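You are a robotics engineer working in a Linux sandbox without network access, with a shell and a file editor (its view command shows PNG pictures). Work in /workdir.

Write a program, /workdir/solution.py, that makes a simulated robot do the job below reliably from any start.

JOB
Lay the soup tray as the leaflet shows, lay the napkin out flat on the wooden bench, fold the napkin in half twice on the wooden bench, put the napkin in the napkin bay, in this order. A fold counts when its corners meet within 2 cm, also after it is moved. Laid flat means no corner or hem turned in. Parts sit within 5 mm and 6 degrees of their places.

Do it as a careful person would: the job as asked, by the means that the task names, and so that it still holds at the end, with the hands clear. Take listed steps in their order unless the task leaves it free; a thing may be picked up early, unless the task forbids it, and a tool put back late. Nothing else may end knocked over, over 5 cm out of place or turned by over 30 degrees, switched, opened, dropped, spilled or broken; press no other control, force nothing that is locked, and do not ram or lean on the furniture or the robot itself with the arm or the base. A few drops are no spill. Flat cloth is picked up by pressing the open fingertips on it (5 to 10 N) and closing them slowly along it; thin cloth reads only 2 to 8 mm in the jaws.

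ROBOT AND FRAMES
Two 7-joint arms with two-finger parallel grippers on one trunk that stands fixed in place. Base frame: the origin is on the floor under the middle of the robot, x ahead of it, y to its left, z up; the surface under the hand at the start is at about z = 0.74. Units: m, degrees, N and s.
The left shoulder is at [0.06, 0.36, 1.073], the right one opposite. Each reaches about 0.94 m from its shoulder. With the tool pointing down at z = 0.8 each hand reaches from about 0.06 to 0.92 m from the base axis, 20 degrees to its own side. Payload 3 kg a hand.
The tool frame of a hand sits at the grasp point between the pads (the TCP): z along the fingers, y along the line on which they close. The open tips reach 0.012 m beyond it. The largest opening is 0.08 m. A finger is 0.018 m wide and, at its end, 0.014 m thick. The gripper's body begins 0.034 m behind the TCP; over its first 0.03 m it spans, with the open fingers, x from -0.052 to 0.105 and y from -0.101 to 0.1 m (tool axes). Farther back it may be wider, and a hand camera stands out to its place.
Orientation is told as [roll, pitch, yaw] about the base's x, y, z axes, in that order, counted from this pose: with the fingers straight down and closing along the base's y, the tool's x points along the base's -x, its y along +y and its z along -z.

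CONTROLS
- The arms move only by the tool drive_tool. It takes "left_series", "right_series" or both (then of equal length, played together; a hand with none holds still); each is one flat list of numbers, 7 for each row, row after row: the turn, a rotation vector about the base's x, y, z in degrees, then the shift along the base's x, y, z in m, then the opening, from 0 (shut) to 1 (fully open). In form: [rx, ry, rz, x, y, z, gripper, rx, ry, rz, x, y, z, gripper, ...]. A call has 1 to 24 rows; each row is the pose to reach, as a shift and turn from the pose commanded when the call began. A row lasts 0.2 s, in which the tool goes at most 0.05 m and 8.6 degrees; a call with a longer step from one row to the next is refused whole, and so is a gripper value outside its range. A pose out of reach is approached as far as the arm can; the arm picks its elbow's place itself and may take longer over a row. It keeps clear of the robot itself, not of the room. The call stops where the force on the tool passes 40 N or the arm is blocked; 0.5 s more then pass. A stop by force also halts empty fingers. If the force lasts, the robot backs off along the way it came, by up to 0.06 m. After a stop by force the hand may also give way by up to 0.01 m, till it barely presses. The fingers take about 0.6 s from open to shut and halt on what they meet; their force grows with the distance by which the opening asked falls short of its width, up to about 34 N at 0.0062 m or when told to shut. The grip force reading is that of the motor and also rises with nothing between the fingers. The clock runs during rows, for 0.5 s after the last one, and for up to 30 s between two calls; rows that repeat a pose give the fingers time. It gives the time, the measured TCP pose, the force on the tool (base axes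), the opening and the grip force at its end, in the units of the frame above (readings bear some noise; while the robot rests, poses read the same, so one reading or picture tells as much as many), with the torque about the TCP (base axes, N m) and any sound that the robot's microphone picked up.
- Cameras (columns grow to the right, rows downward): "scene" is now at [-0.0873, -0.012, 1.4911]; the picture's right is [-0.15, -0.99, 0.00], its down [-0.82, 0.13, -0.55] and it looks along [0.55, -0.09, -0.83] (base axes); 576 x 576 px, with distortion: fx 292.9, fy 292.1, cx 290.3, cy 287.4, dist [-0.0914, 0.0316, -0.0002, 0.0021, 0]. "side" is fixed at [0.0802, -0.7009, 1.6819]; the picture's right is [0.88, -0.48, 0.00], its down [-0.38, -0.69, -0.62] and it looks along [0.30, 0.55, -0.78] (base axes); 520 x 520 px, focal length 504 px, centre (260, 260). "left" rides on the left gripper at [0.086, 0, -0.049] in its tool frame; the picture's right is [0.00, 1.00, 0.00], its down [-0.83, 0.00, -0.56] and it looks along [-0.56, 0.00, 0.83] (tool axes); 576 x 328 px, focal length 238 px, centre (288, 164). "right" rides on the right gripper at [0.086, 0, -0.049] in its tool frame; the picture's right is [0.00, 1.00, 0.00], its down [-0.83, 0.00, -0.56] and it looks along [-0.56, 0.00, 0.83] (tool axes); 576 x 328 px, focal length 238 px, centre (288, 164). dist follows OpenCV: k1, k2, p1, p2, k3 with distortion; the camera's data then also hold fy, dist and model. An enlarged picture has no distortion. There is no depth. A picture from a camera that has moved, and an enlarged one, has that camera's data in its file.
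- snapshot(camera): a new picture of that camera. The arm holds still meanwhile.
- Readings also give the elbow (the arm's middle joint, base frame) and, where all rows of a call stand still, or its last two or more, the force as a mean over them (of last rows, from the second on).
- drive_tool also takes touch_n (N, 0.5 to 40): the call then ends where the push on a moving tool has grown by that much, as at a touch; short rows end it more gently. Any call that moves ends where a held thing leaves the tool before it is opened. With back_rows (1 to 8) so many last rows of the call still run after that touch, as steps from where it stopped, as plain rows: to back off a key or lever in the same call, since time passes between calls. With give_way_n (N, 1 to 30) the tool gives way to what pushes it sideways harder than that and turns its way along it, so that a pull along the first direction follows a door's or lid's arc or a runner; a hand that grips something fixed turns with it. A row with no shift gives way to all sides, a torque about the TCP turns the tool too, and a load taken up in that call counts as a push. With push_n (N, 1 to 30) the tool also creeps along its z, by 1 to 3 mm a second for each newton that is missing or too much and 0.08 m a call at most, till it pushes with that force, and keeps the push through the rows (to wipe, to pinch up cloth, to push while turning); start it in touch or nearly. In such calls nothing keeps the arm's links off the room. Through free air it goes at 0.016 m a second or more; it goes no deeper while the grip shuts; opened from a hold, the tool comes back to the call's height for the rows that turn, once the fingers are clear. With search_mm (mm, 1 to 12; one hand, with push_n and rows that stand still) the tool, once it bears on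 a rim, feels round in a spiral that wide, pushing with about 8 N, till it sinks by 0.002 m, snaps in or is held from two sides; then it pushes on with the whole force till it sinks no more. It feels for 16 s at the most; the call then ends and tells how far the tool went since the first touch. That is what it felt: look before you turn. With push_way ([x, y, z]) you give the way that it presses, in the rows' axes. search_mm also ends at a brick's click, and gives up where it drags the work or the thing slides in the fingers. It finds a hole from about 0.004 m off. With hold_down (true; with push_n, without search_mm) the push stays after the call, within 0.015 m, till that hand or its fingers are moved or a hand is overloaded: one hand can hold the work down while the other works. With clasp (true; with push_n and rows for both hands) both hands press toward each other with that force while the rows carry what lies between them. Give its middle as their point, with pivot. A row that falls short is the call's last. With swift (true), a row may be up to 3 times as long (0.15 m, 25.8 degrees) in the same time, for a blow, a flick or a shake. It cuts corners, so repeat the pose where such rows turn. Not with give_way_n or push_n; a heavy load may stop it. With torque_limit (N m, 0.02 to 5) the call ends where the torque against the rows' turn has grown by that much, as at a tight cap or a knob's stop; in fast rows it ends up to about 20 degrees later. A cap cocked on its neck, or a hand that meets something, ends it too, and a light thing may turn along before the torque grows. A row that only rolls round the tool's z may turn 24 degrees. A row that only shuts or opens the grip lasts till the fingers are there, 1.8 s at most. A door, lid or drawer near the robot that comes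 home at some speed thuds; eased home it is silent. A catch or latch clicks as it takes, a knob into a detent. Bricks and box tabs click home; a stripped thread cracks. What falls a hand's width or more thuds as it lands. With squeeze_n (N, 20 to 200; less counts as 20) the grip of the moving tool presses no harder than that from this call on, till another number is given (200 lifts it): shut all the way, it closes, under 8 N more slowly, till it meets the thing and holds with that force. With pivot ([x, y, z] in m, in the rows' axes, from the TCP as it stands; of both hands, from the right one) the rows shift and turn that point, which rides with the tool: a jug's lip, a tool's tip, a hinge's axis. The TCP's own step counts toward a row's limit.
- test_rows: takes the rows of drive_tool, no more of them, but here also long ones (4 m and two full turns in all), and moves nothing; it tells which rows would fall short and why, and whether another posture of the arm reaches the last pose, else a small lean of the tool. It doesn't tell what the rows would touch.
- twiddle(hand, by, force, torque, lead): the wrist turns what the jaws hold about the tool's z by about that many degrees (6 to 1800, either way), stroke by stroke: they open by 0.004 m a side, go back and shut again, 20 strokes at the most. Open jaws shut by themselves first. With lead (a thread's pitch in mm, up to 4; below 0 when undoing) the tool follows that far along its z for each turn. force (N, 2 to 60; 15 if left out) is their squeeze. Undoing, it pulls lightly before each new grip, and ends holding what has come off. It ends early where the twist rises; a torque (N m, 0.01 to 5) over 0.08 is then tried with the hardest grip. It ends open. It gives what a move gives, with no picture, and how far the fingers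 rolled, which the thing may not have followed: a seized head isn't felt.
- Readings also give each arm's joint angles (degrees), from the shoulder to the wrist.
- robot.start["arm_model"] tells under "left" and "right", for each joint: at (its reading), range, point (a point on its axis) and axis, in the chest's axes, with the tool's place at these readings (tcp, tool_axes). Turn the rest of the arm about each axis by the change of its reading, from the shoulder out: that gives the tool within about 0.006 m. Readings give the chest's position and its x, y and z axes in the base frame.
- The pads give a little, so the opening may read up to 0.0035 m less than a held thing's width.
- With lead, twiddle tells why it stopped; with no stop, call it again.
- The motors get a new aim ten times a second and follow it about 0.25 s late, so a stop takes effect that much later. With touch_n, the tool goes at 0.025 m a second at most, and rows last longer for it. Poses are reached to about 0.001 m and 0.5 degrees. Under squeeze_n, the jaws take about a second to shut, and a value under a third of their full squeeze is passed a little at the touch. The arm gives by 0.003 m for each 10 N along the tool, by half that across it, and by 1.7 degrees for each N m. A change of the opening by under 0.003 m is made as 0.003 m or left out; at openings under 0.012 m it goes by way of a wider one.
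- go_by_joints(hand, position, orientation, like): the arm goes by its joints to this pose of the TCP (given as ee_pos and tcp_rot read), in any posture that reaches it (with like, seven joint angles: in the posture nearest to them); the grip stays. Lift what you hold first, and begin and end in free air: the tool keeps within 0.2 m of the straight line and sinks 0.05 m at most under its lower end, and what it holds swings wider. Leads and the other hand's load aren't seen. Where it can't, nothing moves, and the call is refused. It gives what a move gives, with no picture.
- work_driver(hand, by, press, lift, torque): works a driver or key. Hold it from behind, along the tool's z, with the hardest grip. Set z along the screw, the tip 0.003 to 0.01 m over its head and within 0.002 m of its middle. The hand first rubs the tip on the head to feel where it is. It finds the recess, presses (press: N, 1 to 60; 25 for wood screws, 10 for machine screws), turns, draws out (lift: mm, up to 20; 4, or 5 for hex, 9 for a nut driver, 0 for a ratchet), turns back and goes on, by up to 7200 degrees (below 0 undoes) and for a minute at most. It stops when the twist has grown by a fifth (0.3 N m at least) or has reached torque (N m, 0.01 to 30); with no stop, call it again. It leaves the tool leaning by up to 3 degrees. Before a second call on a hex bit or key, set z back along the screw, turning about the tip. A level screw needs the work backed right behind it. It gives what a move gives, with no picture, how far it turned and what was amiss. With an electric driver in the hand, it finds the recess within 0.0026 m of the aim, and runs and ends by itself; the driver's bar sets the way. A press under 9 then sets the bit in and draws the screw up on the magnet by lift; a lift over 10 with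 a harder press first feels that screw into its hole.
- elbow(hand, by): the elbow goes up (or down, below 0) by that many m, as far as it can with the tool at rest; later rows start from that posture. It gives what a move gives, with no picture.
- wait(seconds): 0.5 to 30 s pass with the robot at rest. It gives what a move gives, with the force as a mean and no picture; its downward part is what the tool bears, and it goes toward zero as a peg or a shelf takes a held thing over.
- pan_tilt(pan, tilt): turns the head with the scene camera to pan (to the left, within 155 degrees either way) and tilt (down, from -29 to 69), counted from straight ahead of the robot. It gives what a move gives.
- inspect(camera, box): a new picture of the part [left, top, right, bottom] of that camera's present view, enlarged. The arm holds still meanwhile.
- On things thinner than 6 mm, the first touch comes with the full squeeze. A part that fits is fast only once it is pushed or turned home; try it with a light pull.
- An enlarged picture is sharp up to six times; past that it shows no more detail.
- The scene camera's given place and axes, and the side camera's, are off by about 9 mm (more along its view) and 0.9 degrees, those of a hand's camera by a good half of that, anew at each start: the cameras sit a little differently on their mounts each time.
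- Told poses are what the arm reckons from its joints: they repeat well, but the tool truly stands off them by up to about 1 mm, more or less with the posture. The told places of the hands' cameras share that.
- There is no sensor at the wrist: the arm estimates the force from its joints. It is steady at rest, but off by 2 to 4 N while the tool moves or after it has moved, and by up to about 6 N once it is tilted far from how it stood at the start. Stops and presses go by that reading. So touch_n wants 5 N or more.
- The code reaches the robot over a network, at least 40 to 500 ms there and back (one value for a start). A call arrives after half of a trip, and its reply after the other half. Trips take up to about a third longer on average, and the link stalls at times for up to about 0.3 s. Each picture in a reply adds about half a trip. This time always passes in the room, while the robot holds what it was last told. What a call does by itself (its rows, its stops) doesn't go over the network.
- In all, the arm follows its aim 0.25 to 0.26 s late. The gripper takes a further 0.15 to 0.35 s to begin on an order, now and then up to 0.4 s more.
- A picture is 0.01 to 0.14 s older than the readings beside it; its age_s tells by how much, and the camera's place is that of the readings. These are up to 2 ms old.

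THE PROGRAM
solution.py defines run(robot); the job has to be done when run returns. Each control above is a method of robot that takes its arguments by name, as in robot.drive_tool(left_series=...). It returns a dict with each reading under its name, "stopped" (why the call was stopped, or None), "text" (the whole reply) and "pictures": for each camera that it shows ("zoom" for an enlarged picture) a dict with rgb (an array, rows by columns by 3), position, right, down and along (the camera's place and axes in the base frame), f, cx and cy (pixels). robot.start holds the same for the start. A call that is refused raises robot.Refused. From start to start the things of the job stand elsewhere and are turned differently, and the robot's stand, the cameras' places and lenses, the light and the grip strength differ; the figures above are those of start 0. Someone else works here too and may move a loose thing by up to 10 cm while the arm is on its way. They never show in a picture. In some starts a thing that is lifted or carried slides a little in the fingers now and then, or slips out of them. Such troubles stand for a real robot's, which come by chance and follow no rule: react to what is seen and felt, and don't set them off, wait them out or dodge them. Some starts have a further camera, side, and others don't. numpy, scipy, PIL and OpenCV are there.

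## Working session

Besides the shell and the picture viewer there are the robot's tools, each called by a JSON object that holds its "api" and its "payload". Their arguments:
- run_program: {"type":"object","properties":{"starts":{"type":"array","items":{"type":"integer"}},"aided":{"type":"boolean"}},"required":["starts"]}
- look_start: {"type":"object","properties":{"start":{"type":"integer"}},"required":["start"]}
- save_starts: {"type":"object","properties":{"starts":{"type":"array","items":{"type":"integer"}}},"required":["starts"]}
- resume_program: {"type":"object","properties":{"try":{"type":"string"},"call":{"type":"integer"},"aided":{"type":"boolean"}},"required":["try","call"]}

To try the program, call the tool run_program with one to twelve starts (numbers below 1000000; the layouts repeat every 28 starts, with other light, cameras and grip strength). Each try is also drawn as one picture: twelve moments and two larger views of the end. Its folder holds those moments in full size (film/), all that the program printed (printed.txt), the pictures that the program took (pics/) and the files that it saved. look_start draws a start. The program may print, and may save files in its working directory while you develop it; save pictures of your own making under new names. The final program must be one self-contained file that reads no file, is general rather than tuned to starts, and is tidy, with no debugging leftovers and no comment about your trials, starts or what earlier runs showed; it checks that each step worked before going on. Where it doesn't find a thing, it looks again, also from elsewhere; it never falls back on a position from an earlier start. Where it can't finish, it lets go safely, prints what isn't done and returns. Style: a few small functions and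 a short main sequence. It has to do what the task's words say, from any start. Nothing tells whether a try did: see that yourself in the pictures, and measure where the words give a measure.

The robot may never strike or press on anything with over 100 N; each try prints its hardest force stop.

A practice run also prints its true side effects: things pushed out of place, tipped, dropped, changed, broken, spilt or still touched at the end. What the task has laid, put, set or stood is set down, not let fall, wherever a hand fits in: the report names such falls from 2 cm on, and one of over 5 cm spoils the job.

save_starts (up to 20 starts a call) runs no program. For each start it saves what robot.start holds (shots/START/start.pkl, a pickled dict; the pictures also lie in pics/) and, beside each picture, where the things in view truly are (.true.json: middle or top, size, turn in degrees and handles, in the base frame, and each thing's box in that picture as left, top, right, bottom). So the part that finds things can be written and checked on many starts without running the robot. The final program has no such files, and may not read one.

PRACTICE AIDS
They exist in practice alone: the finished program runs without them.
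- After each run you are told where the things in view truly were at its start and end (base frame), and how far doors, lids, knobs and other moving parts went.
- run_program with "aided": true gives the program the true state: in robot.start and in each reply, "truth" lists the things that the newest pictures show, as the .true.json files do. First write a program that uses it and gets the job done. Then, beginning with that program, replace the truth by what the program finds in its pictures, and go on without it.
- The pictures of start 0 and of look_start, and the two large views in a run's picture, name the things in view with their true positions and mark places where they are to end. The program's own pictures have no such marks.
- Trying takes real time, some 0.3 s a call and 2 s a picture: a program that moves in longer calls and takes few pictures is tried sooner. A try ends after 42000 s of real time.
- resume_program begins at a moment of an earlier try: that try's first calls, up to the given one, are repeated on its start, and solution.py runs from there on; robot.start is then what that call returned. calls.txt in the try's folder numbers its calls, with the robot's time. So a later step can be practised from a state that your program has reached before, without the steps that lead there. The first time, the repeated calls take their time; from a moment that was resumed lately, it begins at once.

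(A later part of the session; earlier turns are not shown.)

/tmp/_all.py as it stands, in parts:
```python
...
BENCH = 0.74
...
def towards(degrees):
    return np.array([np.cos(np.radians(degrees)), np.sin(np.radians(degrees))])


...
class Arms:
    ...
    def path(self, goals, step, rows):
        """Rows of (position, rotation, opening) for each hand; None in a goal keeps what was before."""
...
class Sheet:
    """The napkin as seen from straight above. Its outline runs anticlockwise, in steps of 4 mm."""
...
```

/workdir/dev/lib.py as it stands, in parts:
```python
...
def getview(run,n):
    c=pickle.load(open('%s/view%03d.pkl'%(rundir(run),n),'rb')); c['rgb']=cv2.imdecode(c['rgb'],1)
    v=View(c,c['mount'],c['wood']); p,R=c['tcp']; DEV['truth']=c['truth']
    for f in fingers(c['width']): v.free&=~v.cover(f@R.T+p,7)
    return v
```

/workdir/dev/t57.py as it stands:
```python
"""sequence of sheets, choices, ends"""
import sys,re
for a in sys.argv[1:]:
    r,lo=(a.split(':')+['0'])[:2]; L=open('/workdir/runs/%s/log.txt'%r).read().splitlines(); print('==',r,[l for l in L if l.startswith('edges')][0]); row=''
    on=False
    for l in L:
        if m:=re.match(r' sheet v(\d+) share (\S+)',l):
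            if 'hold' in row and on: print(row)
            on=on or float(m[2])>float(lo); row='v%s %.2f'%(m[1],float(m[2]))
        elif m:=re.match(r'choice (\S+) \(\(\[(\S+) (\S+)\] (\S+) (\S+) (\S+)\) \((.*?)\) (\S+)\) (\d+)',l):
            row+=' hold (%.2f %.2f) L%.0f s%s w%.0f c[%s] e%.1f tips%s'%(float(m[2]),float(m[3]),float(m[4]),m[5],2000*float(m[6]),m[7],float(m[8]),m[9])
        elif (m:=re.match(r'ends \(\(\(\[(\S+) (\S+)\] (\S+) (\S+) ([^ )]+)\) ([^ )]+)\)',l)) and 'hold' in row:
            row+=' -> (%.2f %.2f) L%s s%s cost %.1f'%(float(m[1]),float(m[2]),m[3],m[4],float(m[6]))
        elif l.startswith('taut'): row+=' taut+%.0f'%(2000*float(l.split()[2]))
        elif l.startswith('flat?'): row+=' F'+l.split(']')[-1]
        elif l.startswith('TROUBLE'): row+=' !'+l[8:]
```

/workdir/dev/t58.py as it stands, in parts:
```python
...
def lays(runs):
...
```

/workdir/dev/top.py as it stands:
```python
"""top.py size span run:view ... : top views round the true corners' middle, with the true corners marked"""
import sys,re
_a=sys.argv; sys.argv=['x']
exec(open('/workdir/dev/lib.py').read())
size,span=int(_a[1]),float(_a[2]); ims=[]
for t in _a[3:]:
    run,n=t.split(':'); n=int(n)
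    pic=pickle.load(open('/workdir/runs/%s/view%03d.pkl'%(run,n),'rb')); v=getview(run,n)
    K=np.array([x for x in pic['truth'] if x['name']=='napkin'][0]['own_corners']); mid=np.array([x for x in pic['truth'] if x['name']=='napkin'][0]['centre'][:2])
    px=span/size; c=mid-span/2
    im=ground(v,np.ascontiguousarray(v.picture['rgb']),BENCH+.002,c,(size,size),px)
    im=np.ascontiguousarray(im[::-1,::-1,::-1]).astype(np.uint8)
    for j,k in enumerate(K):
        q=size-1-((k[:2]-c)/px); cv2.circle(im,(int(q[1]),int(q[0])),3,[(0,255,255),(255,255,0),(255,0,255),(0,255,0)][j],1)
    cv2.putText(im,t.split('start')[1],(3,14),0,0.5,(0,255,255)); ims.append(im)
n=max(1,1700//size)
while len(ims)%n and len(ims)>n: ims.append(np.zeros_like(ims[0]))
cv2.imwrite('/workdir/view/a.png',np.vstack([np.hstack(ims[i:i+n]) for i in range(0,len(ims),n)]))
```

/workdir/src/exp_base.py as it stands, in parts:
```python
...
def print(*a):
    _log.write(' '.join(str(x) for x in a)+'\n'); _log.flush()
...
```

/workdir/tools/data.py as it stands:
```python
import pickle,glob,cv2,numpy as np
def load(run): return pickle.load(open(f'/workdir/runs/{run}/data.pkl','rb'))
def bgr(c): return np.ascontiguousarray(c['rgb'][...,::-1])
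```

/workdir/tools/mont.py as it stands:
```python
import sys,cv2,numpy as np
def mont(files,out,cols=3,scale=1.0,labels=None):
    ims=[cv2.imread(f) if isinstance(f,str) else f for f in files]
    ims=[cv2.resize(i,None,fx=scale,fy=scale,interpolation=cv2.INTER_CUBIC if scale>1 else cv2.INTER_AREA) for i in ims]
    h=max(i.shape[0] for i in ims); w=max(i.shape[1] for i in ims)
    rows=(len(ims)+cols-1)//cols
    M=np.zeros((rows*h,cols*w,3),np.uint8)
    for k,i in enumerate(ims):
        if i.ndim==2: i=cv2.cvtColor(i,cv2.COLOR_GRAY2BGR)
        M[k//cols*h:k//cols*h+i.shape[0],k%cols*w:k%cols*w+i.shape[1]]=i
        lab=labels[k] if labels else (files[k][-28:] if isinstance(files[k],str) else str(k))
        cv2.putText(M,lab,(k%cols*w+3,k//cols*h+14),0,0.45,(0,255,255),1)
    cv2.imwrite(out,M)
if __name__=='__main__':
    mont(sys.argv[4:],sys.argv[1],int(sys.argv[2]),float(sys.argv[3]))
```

View /workdir/view/a.png

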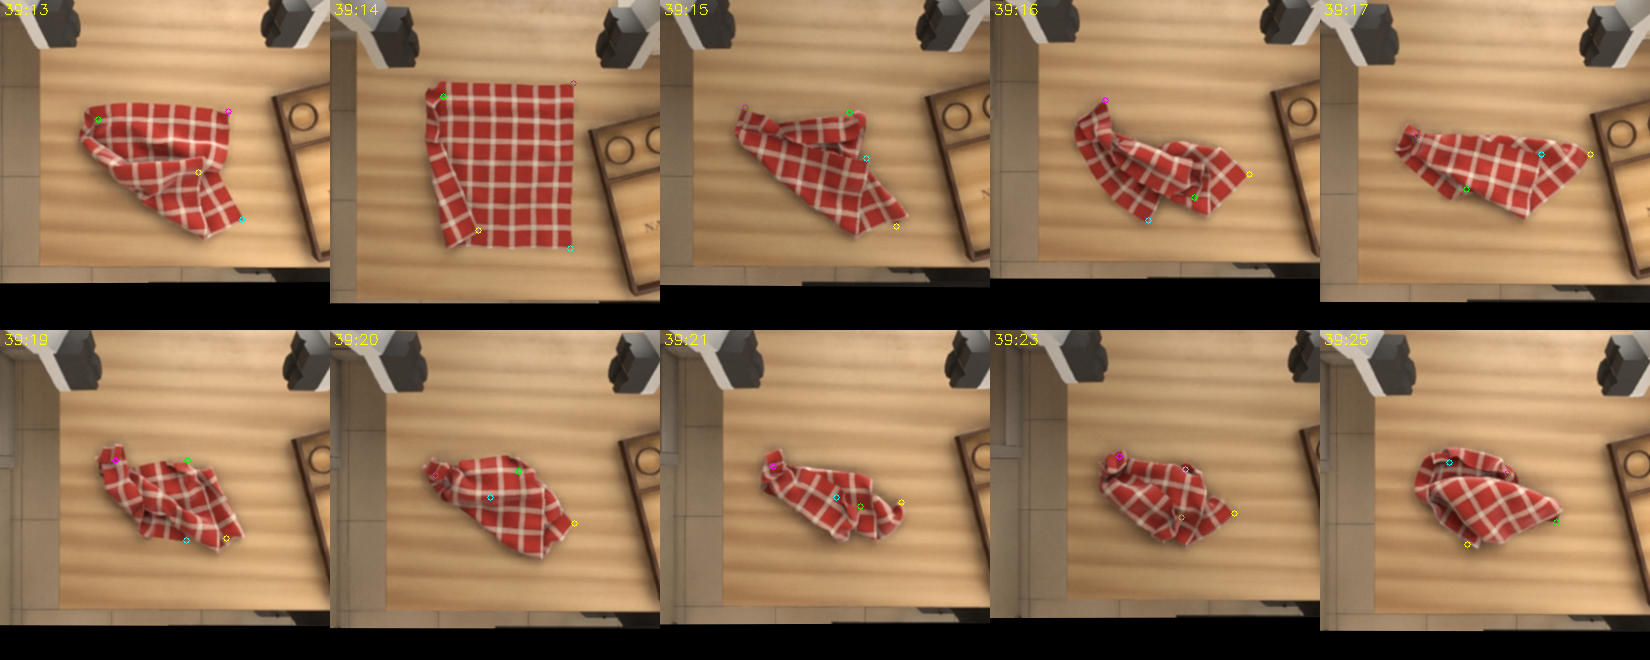

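```bash
cd /workdir; cat > dev/t62.py <<'E'
import sys; sys.path.insert(0,'/workdir/dev')
from t58 import *
from collections import Counter
R=lays(sys.argv[1:]); print(len(R))
print('by hold effort')
for lo,hi in ((0,1),(1,3),(3,6),(6,9),(9,12),(12,17)):
    S=[c for c in R if lo<=c['e']<hi]; print(lo,hi,len(S),dict(Counter(c['trouble'][:34] for c in S if c['trouble'])))
print('by lay cost')
for lo,hi in ((0,6),(6,10),(10,15),(15,20),(20,30),(30,40),(40,99)):
    S=[c for c in R if 'cost' in c and lo<=c['cost']<hi]; print(lo,hi,len(S),dict(Counter(c['trouble'][:34] for c in S if c['trouble'])))
print('early lays: gain by width / tips')
for c0 in (0,1,2):
  for lo,hi in ((0,.07),(.07,.085),(.085,.1),(.1,.12),(.12,.2)):
    S=[c for c in R if c['before']<.85 and c['c']==c0 and lo<=c['half']<hi and not c['trouble']]
    if S: print('c',c0,'w',int(2000*lo),int(2000*hi),len(S),'before %.2f after %.2f'%(np.mean([c['before'] for c in S]),np.mean([c['after'] for c in S])),'>.85: %.2f'%np.mean([c['after']>.85 for c in S]),'<.5: %.2f'%np.mean([c['after']<.5 for c in S]))
E
python dev/t62.py 083 087 089 092 095 096 097 099 100 101 2>&1 | cut -c1-260
```

```text
786
by hold effort
0 1 407 {'the napkin could not be drawn out': 3, 'the fingers missed the napkin': 8, 'the napkin could not be set down': 2, 'the napkin could not be carried': 2, 'there is no room on the bench for ': 3}
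1 3 197 {'the napkin could not be drawn out': 3, 'the fingers missed the napkin': 5, 'the napkin could not be set down': 3, 'the napkin could not be carried': 2, 'the right arm cannot get to [0.33 ': 1, 'there is no room on the bench for ': 1}
3 6 97 {'the napkin could not be set down': 4, 'the napkin could not be carried': 1}
6 9 43 {'the napkin could not be set down': 1, 'the fingers missed the napkin': 1, 'the napkin could not be drawn out': 2, 'the napkin could not be carried': 1}
9 12 26 {'the fingers missed the napkin': 2, 'the napkin could not be set down': 1}
12 17 7 {}
by lay cost
0 6 355 {'the fingers missed the napkin': 9, 'the napkin could not be drawn out': 2, 'the napkin could not be carried': 3, 'the napkin could not be set down': 3}
6 10 181 {'the napkin could not be set down': 7, 'the fingers missed the napkin': 4, 'the napkin could not be drawn out': 1, 'the napkin could not be carried': 1}
10 15 173 {'the napkin could not be drawn out': 3, 'the napkin could not be set down': 1, 'the fingers missed the napkin': 2, 'the right arm cannot get to [0.33 ': 1, 'the napkin could not be carried': 1}
15 20 37 {'the fingers missed the napkin': 1, 'the napkin could not be carried': 1}
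20 30 19 {'the napkin could not be drawn out': 2}
30 40 5 {}
40 99 10 {'there is no room on the bench for ': 4}
early lays: gain by width / tips
c 0 w 0 140 61 before 0.41 after 0.47 >.85: 0.00 <.5: 0.66
c 0 w 140 170 44 before 0.44 after 0.58 >.85: 0.07 <.5: 0.39
c 0 w 170 200 38 before 0.47 after 0.60 >.85: 0.11 <.5: 0.42
c 0 w 200 240 23 before 0.60 after 0.74 >.85: 0.35 <.5: 0.13
c 0 w 240 400 4 before 0.51 after 0.64 >.85: 0.50 <.5: 0.50
c 1 w 0 140 34 before 0.47 after 0.54 >.85: 0.03 <.5: 0.44
c 1 w 140 170 52 before 0.53 after 0.60 >.85: 0.02 <.5: 0.33
c 1 w 170 200 45 before 0.56 after 0.68 >.85: 0.16 <.5: 0.24
c 1 w 200 240 47 before 0.60 after 0.81 >.85: 0.53 <.5: 0.06
c 1 w 240 400 27 before 0.65 after 0.86 >.85: 0.67 <.5: 0.04
c 2 w 0 140 2 before 0.45 after 0.60 >.85: 0.00 <.5: 0.00
c 2 w 140 170 3 before 0.62 after 0.76 >.85: 0.33 <.5: 0.00
c 2 w 170 200 6 before 0.56 after 0.76 >.85: 0.33 <.5: 0.17
c 2 w 200 240 10 before 0.56 after 0.84 >.85: 0.50 <.5: 0.00
c 2 w 240 400 37 before 0.69 after 0.91 >.85: 0.84 <.5: 0.05
```

```bash
cd /workdir; for s in 44 40 48 32; do grep -B14 -m1 "^STAGE 0" <(grep -E "^(EAR|flat|STAGE| sheet|unbend)" runs/101_start$s/log.txt) | tail -7 | cut -c1-230; echo; done
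```

```text
EAR v46 gap 2.4 out13 K1 z1 in3 across3 short10 vs quad [-8 6]
EAR v48 gap 3.6 out13 K0 z1 in-0 across1 short-1 vs quad [-3 3]
EAR v50 gap 2.3 out12 K3 z2 in-0 across1 short-1 vs quad [3 3]
EAR v52 gap 0.8 out13 K2 z1 in1 across1 short10 vs quad [-5 6]
 sheet v53 share 1.009 whole 1 [0.5595 0.3172] NAP open 0.99 top 0.756 d [304, 282, 304, 304, 433, 411] K [[771, 364, 741], [587, 122, 741], [348, 271, 741], [514, 526, 742]]
flat? 1.009 [0.3029 0.309 0.3023 0.2882] [0.0026 0.0081 0.0024 0.0026] 0.9766 0.2138 0.002922
STAGE 0 t=606 NAP open 0.99 top 0.756 d [304, 282, 304, 304, 433, 411] K [[771, 364, 741], [587, 122, 741], [348, 271, 741], [514, 526, 742]]

unbend [0.7188 0.3809] (left 270 0) 0
EAR v28 gap 4.1 out13 K3 z6 in2 across-1 short14 vs quad [-4 -6]
EAR v30 gap 2.1 out13 K2 z6 in-1 across2 short4 vs quad [3 -1]
EAR v32 gap 1.0 out12 K1 z3 in0 across-0 short7 vs quad [3 2]
 sheet v33 share 0.990 whole 1 [0.5105 0.363] NAP open 0.97 top 0.762 d [288, 304, 293, 285, 411, 416] K [[537, 159, 742], [304, 329, 743], [492, 568, 746], [717, 380, 746]]
flat? 0.9896 [0.2962 0.302 0.3047 0.2944] [0.0089 0.0128 0.0041 0.0067] 0.9615 0.002141 0.002632
STAGE 0 t=732 NAP open 0.97 top 0.762 d [288, 304, 293, 285, 411, 416] K [[537, 159, 742], [304, 329, 743], [492, 568, 746], [717, 380, 746]]

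EAR v29 gap 12.0 out12 K3 z10 in12 across-0 short8 vs quad [2 1]
unbend [0.5214 0.5283] (left 270 0) 0
EAR v31 gap 3.8 out12 K3 z3 in3 across1 short2 vs quad [3 0]
EAR v33 gap 4.0 out15 K0 z1 in0 across-0 short1 vs quad [4 4]
 sheet v34 share 0.990 whole 1 [0.5403 0.3181] NAP open 0.97 top 0.751 d [301, 290, 299, 302, 429, 414] K [[327, 296, 741], [566, 113, 749], [754, 334, 741], [524, 525, 743]]
flat? 0.99 [0.2912 0.3049 0.3081 0.2876] [0.0013 0.0032 0.007 0.0092] 0.9911 0.1362 0.002846
STAGE 0 t=827 NAP open 0.97 top 0.751 d [301, 290, 299, 302, 429, 414] K [[327, 296, 741], [566, 113, 749], [754, 334, 741], [524, 525, 743]]

EAR v39 gap 4.7 out14 K0 z1 in1 across0 short5 vs quad [2 -1]
EAR v41 gap 11.4 out13 K1 z11 in11 across0 short13 vs quad [-2 -1]
unbend [0.314 0.3029] (left 90 20) 4.913
EAR v43 gap 1.6 out13 K1 z3 in0 across1 short7 vs quad [0 1]
 sheet v44 share 0.996 whole 1 [0.5206 0.3571] NAP open 0.98 top 0.749 d [299, 294, 301, 302, 423, 422] K [[468, 563, 741], [316, 306, 743], [566, 152, 742], [726, 407, 744]]
flat? 0.996 [0.3 0.3064 0.2995 0.2913] [0.0039 0.0039 0.0088 0.0036] 0.9493 0.5282 0.00484
STAGE 0 t=1273 NAP open 0.98 top 0.749 d [299, 294, 301, 302, 423, 422] K [[468, 563, 741], [316, 306, 743], [566, 152, 742], [726, 407, 744]]
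```

```bash
cd /workdir; cat dev/lib.py | cut -c1-200; python dev/t57.py 101_start41:0.9 | cut -c1-150; python dev/top.py 330 0.5 101_start41:13 101_start41:14 101_start41:15 101_start41:24 101_start41:33 101_start41:34 101_start41:35 101_start41:36 101_start41:37 101_start41:38
```

```text
import sys,glob,time,pickle,os; sys.path.insert(0,'/workdir/tools')
os.environ.setdefault('OFFLINE','1')
from data import load,bgr
from mont import mont
from truth import truth
_src=''.join(open(f).read() for f in sorted(glob.glob('/workdir/part/*.py')))+open('/workdir/dev/hooks.py').read()
open('/tmp/_all.py','w').write(_src)
exec(compile(_src,'/tmp/_all.py','exec'))
DEV=_D
def dots(im,uv,col=(0,255,0),r=10):
    for u in np.clip(uv,-100,2000): cv2.circle(im,(int((u[0]-.5)*16),int((u[1]-.5)*16)),r,col,-1,cv2.LINE_AA,4)
KIND=_KIND
def rundir(run): return sorted(glob.glob('/workdir/runs/%s*'%run),key=len)[0]
def getview(run,n):
    c=pickle.load(open('%s/view%03d.pkl'%(rundir(run),n),'rb')); c['rgb']=cv2.imdecode(c['rgb'],1)
    v=View(c,c['mount'],c['wood']); p,R=c['tcp']; DEV['truth']=c['truth']
    for f in fingers(c['width']): v.free&=~v.cover(f@R.T+p,7)
    return v
== 101_start41 edges 0.232 0.591
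v13 0.94 hold (0.70 0.35) L75 s-1 w259 c[0] e3.6 tips4 -> (0.62 0.41) L90 s-1 cost 18.0 taut+-4
v14 0.94 hold (0.51 0.25) L3 s-1 w212 c[] e3.3 tips4 -> (0.62 0.38) L90 s-1 cost 14.1 taut+6
v24 1.00 F 0.9671 0 0.005478 hold (0.50 0.22) L0 s-1 w236 c[0] e1.8 tips4 -> (0.62 0.38) L90 s-1 cost 21.4 taut+6
v34 0.98 F 0.8892 1 0.005331 hold (0.49 0.22) L2 s-1 w219 c[] e2.1 tips4 -> (0.62 0.35) L90 s-1 cost 14.4 taut+7
v35 0.94 hold (0.50 0.19) L2 s-1 w234 c[0] e2.5 tips3 -> (0.62 0.37) L90 s-1 cost 21.4 taut+11
v36 0.92 hold (0.50 0.23) L2 s-1 w220 c[] e1.6 tips2 -> (0.62 0.35) L90 s-1 cost 14.4 taut+3
v37 0.91 hold (0.48 0.20) L3 s-1 w229 c[180 0] e3.1 tips4 -> (0.62 0.36) L90 s-1 cost 14.4 taut+38
v38 0.94 hold (0.50 0.25) L-2 s-1 w210 c[0] e6.4 tips3 -> (0.63 0.37) L80 s-1 cost 19.5 !the napkin could not be carried
v40 0.35 hold (0.51 0.33) L92 s1 w177 c[0] e1.0 tips1 -> (0.46 0.40) L70 s1 cost 15.2 taut+10
v41 0.57 hold (0.67 0.36) L60 s-1 w190 c[] e8.9 tips1 -> (0.63 0.37) L80 s-1 cost 14.0 taut+7
v42 0.73 hold (0.63 0.34) L79 s-1 w209 c[180] e2.3 tips2 -> (0.62 0.35) L90 s-1 cost 11.4 taut+2
v43 0.73 hold (0.50 0.23) L-0 s-1 w188 c[0] e3.3 tips2 -> (0.63 0.37) L80 s-1 cost 19.2 taut+-5
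v44 0.84 hold (0.63 0.36) L81 s-1 w228 c[180] e1.2 tips3 -> (0.62 0.36) L90 s-1 cost 11.4 taut+15
v45 0.85 hold (0.50 0.23) L1 s-1 w222 c[] e2.9 tips2 -> (0.62 0.36) L90 s-1 cost 14.4 taut+8
```

View /workdir/view/a.png

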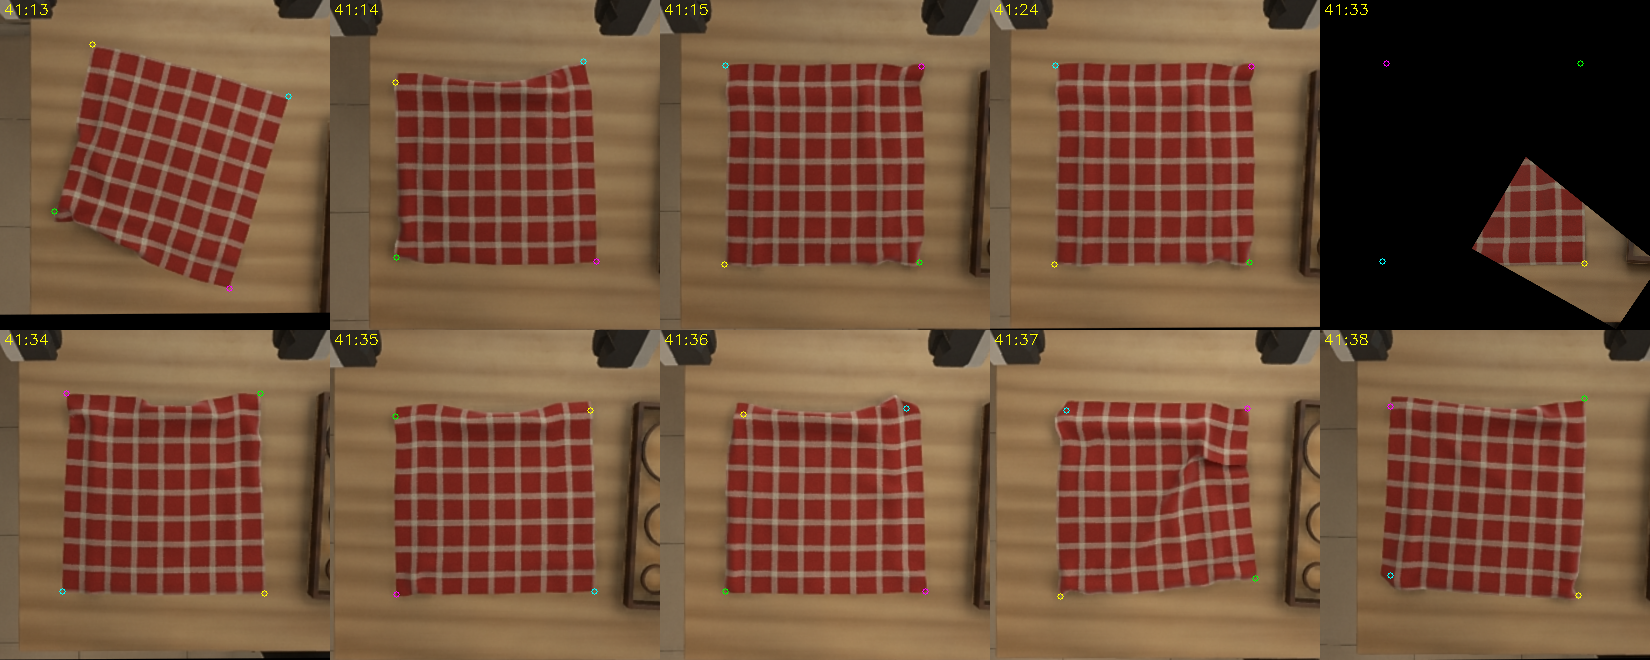

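```bash
cd /workdir; cat > dev/t63.py <<'E'
"""tuck of the held hem after each wide lay"""
import sys; sys.path.insert(0,'/workdir/dev'); _a=sys.argv[1:]
from t58 import lays
exec(open('/workdir/dev/lib.py').read()); os.environ['OFFLINE']='0'
out=[]
for c in lays(_a):
    if c['trouble'] or c['half']<.095 or 'end' not in c or c['after']<.8: continue
    try: v=getview(c['run'],c['v2'])
    except Exception as e: continue
    way=c['eline']+90*c['eside']; sh=Sheet(v,c['end']-.15*towards(way),BENCH+.001)
    P=(sh.outline-c['end'])@np.array([towards(c['eline']),towards(way)]).T; h=c['half']+c.get('taut',0)
    def ext(a):
        q=P[abs(P[:,0]-a)<.006]; return q[:,1].max() if len(q) else np.nan
    c['prof']=np.array([ext(a*h) for a in (-.93,-.6,-.3,0,.3,.6,.93)]); out.append(c)
pickle.dump(out,open('/tmp/tuck.pkl','wb')); print(len(out))
E
time python dev/t63.py 083 087 089 092 095 096 097 099 100 101
cat > dev/t64.py <<'E'
import pickle,numpy as np
R=[c for c in pickle.load(open('/tmp/tuck.pkl','rb')) if np.isfinite(c['prof']).all() and not c['over']]
for c in R: p=c['prof']; c['tuck']=(p[0]+p[-1])/2-p[2:5].min(); c['endlow']=min(p[0],p[-1])
def row(name,S):
    if len(S)>3: print('%-34s n%3d tuck>9: %.2f  end short(<-14) R %.2f L %.2f flat %.2f median prof'%(name,len(S),np.mean([c['tuck']>.009 for c in S]),np.mean([c['prof'][0]<-.014 for c in S]),np.mean([c['prof'][-1]<-.014 for c in S]),np.mean([c['after']>=.99 for c in S])),(np.median([c['prof'] for c in S],0)*1000).round())
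for side in (-1,1):
  for lo,hi in ((0,45),(45,65),(65,75),(75,85),(85,120)):
    for w,f in (('narrow',lambda c:c['half']<.13),('full',lambda c:c['half']>=.13)):
      row('side %d L%d-%d %s'%(side,lo,hi,w),[c for c in R if c['eside']==side and lo<=c['eline']<hi and f(c)])
for lo,hi in ((-1,0),(0,.002),(.002,.004),(.004,.007),(.007,.015),(.015,1)): row('taut %g %g'%(lo,hi),[c for c in R if lo<=c['taut']<hi])
for lo,hi in ((0,.13),(.13,.138),(.138,.141),(.141,.143),(.143,.145),(.145,1)): row('final half %g %g'%(lo,hi),[c for c in R if lo<=c['taut']+c['half']<hi])
for r in sorted({c['run'][:3] for c in R}): row(r,[c for c in R if c['run'][:3]==r])
E
python dev/t64.py
```

```text
395
side -1 L0-45 full                 n 11 tuck>9: 0.18  end short(<-14) R 0.55 L 0.00 flat 0.45 median prof [-30. -25. -21. -15.  -8.  -0.   6.]
side -1 L45-65 narrow              n 33 tuck>9: 0.12  end short(<-14) R 0.03 L 0.09 flat 0.18 median prof [2. 2. 1. 1. 1. 3. 5.]
side -1 L45-65 full                n 63 tuck>9: 0.16  end short(<-14) R 0.13 L 0.03 flat 0.44 median prof [5. 2. 0. 0. 1. 3. 6.]
side -1 L65-75 narrow              n 24 tuck>9: 0.42  end short(<-14) R 0.04 L 0.04 flat 0.12 median prof [ 3. -1. -4. -3. -2.  0.  5.]
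side -1 L65-75 full                n 15 tuck>9: 0.47  end short(<-14) R 0.20 L 0.00 flat 0.40 median prof [ 4. -8. -7. -8. -0.  3.  5.]
side -1 L75-85 narrow              n 22 tuck>9: 0.41  end short(<-14) R 0.05 L 0.00 flat 0.09 median prof [ 3. -2. -3. -1. -2.  0.  1.]
side -1 L75-85 full                n 36 tuck>9: 0.44  end short(<-14) R 0.03 L 0.08 flat 0.39 median prof [ 3. -2. -7. -5. -5.  0.  6.]
side -1 L85-120 narrow             n 49 tuck>9: 0.45  end short(<-14) R 0.02 L 0.04 flat 0.02 median prof [-2. -5. -4. -5. -6. -1. -2.]
side 1 L0-45 narrow                n  7 tuck>9: 0.29  end short(<-14) R 0.00 L 0.14 flat 0.14 median prof [ 8.  4.  1. -0. -2. -6. -6.]
side 1 L0-45 full                  n 10 tuck>9: 0.00  end short(<-14) R 0.00 L 0.10 flat 0.40 median prof [ 1.  3.  0. -3. -3. -3.  1.]
side 1 L45-65 narrow               n 21 tuck>9: 0.14  end short(<-14) R 0.05 L 0.14 flat 0.19 median prof [-0.  2.  1.  3.  3.  4.  4.]
side 1 L45-65 full                 n 32 tuck>9: 0.06  end short(<-14) R 0.06 L 0.00 flat 0.38 median prof [ 3.  0. -1. -2. -0.  1.  1.]
side 1 L65-75 narrow               n 19 tuck>9: 0.00  end short(<-14) R 0.00 L 0.11 flat 0.11 median prof [-0.  1.  2.  0.  0.  3.  6.]
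side 1 L65-75 full                 n 40 tuck>9: 0.05  end short(<-14) R 0.05 L 0.00 flat 0.45 median prof [ 5.  3.  0.  0. -0.  3.  3.]
taut -1 0                          n 36 tuck>9: 0.36  end short(<-14) R 0.06 L 0.03 flat 0.33 median prof [ 5. -2. -5. -5. -3.  1.  6.]
taut 0 0.002                       n 29 tuck>9: 0.34  end short(<-14) R 0.03 L 0.00 flat 0.21 median prof [-0. -1. -3. -2.  0.  3.  7.]
taut 0.002 0.004                   n 71 tuck>9: 0.15  end short(<-14) R 0.08 L 0.03 flat 0.37 median prof [ 1.  1. -1. -1. -1.  2.  4.]
taut 0.004 0.007                   n134 tuck>9: 0.24  end short(<-14) R 0.10 L 0.05 flat 0.32 median prof [ 3.  1. -2. -2. -1.  1.  5.]
taut 0.007 0.015                   n106 tuck>9: 0.20  end short(<-14) R 0.06 L 0.05 flat 0.17 median prof [ 1. -1. -1. -2.  0.  0.  3.]
taut 0.015 1                       n 14 tuck>9: 0.29  end short(<-14) R 0.00 L 0.21 flat 0.07 median prof [ 1. -3. -2.  0.  1.  1. -5.]
final half 0 0.13                  n136 tuck>9: 0.26  end short(<-14) R 0.03 L 0.08 flat 0.10 median prof [ 1. -1. -2. -1. -1. -0.  0.]
final half 0.13 0.138              n 62 tuck>9: 0.26  end short(<-14) R 0.05 L 0.02 flat 0.26 median prof [ 4.  1. -1. -2. -1.  2.  5.]
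final half 0.138 0.141             n 47 tuck>9: 0.32  end short(<-14) R 0.09 L 0.02 flat 0.30 median prof [ 2. -2. -3. -3. -1.  1.  5.]
final half 0.141 0.143             n 54 tuck>9: 0.19  end short(<-14) R 0.15 L 0.07 flat 0.39 median prof [ 3. -0. -2. -2. -1.  1.  6.]
final half 0.143 0.145             n 65 tuck>9: 0.20  end short(<-14) R 0.14 L 0.00 flat 0.43 median prof [ 1. -0. -2. -2. -0.  2.  5.]
final half 0.145 1                 n 26 tuck>9: 0.04  end short(<-14) R 0.00 L 0.04 flat 0.54 median prof [5. 4. 2. 2. 3. 5. 5.]
083                                n 64 tuck>9: 0.20  end short(<-14) R 0.05 L 0.05 flat 0.23 median prof [6. 2. 1. 1. 3. 3. 6.]
089                                n138 tuck>9: 0.21  end short(<-14) R 0.11 L 0.07 flat 0.17 median prof [ 3.  1. -2. -2. -2.  1.  3.]
092                                n 55 tuck>9: 0.18  end short(<-14) R 0.11 L 0.00 flat 0.38 median prof [-4. -4. -4. -3. -2.  0.  4.]
095                                n 76 tuck>9: 0.32  end short(<-14) R 0.00 L 0.03 flat 0.39 median prof [ 1. -1. -2. -2. -1.  1.  5.]
101                                n 54 tuck>9: 0.28  end short(<-14) R 0.07 L 0.06 flat 0.26 median prof [-1. -1. -1. -2. -2. -0.  6.]
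real	0m28.247s
user	0m25.556s
sys	0m4.154s
```

```bash
cd /workdir; awk '/ sheet v24 /{f=1} f{print} / view 25 /{if(f)exit}' runs/101_start41/log.txt | awk '/^taut/{g=1} g' | sed -E 's/stopped in row ([0-9]+)[^{(]*\([a-z ]*\)[^{]*/STOP\1 /; s/ K \[\[.*//' | cut -c1-250 | head -24; echo; awk '/^taut/{n++} n==4{print}' runs/101_start43/log.txt | head -0; grep -n "^ends" runs/101_start44/log.txt | sed -n 5,9p
```

```text
taut 0.118 0.002983 True
  unshaken (0.0024 0.002) NAP open 0.07 top 1.029 d [299, 234, 305, 248, 381, 392]
  go t=379.8 r=783  {'swift': True} (l [0.4471 0.4968 1.03] [0 0 -89.7] err 0.5 [0.3 -2.7 0.1] 0.0024 25.6) (r [0.4472 0.2564 1.03] [-0.1 -0.2 89.8] err 0.7 [-0.2 0.2 2.4] 0.002 21.4)
  shaken (0.0024 0.002) NAP open 0.19 top 1.032 d [298, 235, 300, 255, 381, 392]
  go t=382.5 r=791   (l [0.264 0.4973 1.03] [-5 -3.3 -89.9] err 0.7 [2.2 -2.4 1.6] 0.0024 25.4) (r [0.2643 0.2574 1.03] [0.3 0 90.2] err 0.5 [-0.9 1 2.2] 0.002 20.9)
  settled (0.0024 0.002) NAP open 0.11 top 1.033 d [292, 230, 299, 250, 375, 387]
  go t=387.2 r=806   (l [0.5148 0.4971 0.8009] [33.9 0.1 -90] err 1.4 [-2.2 -1 0.5] 0.0024 26.5) (r [0.514 0.2579 0.7999] [-34.1 -1.2 90.5] err 0.4 [0.7 0.6 3.8] 0.002 21.3)
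  go t=390.8 r=818   (l [0.5668 0.4967 0.758] [-4.6 -0.1 -90] err 2 [1 -1.7 0.4] 0.0024 26.3) (r [0.5689 0.2636 0.7609] [4.9 -14 88.9] err 0.6 [0.8 1.9 3.9] 0.002 21.4)
  go t=392.5 r=823  {'push_n': 7} (l [0.5669 0.4968 0.7547] [-4.4 -0.1 -90] err 3.3 [1.5 -3 5.6] 0.0024 26.4) (r [0.5682 0.2647 0.7566] [4.8 -14 88.9] err 4.5 [1.5 0.6 4.7] 0.002 21.6)
  go t=393.7 r=826  {'push_n': 9} (l [0.567 0.4968 0.7546] [-4.3 0 -90] err 0.1 [1.3 -3.1 7.9] 0.0024 25.9) (r [0.5687 0.2654 0.7566] [4.7 -14 88.9] err 0.9 [1.1 -1.9 7.7] 0.002 20.8)
  go t=396.8 r=833  {'push_n': 9} (l [0.5497 0.4972 0.7556] [-4.1 -0.2 -89.8] err 0.8 [0.2 -1.7 10.7] 0.0364 0.1) (r [0.5525 0.2665 0.7579] [4.5 -13.9 88.8] err 2 [2.3 -0.6 8.4] 0.036 0.4)
  go t=398.6 r=837  {'push_n': 16} (l [0.5496 0.4975 0.7535] [-0.1 0.3 -90.2] err 1.1 [-3.5 -1.3 17] 0.036 0.1) (r [0.5525 0.2681 0.755] [-0.1 -10.8 90.2] err 2.1 [-2 -0.9 16.3] 0.0355 0)
  go t=401.7 r=844  {'push_n': 16} (l [0.5702 0.4977 0.7533] [-0.1 0.2 -89.9] err 0.5 [-4.9 -0.6 17.4] 0.0775 0.1) (r [0.5728 0.2702 0.7552] [-0.1 -10.8 89.9] err 2.2 [-5.6 1.6 15.3] 0.0774 0.1)
  opened (0.0775 0.0774) NAP open 0.97 top 0.756 d [307, 300, 286, 305, 425, 422]
  OFF (((-2 4 0)) ((0 -20 1)))
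  go t=403.6 r=848   (l [0.5697 0.4966 0.9232] [-0.6 0.1 -90] err 6.9 [0.6 -1.7 0.3] 0.0779 0.1) (r [0.5717 0.2631 0.8583] [0.7 -10.5 89.8] err 11.9 [0.1 3.6 -0.2] 0.0784 0)
  go t=404.8 r=849   (l [0.5696 0.5467 0.9536] [-0.6 0 -90.1] err 0.4 [1.4 -2.5 0.9] 0.0779 0)
PART left None
  go t=406.1 r=849   (r [0.5711 0.2236 0.8632] [0.7 -10.5 89.8] err 0.7 [0.8 1.1 1.1] 0.0784 0.1)
PART right None
  go t=409.2 r=852   (r [0.3808 -0.1797 1.03] [-0.2 -0.3 60.4] err 1 [2.4 2.1 2] 0.0784 0.1)
  go t=412.7 r=854   (l [0.5604 0.3764 1.072] [0.1 34.1 -0.2] err 1 [1.2 -0.1 -0.1] 0.0779 0.2)
  view 25 left [60.8 61.7 -94.3 94 39.7 119.1 -41]

123:ends ((([0.4413 0.4062] 50 1 0.09415) 9.805))
166:ends ((([0.6915 0.2377] 50 -1 0.1258) 3.345))
209:ends ((([0.4301 0.3942] 60 1 0.1402) 3.008))
273:ends ((([0.6649 0.2692] 60 -1 0.1412) 3.816))
337:ends ((([0.4301 0.3942] 60 1 0.1381) 3.008))
```

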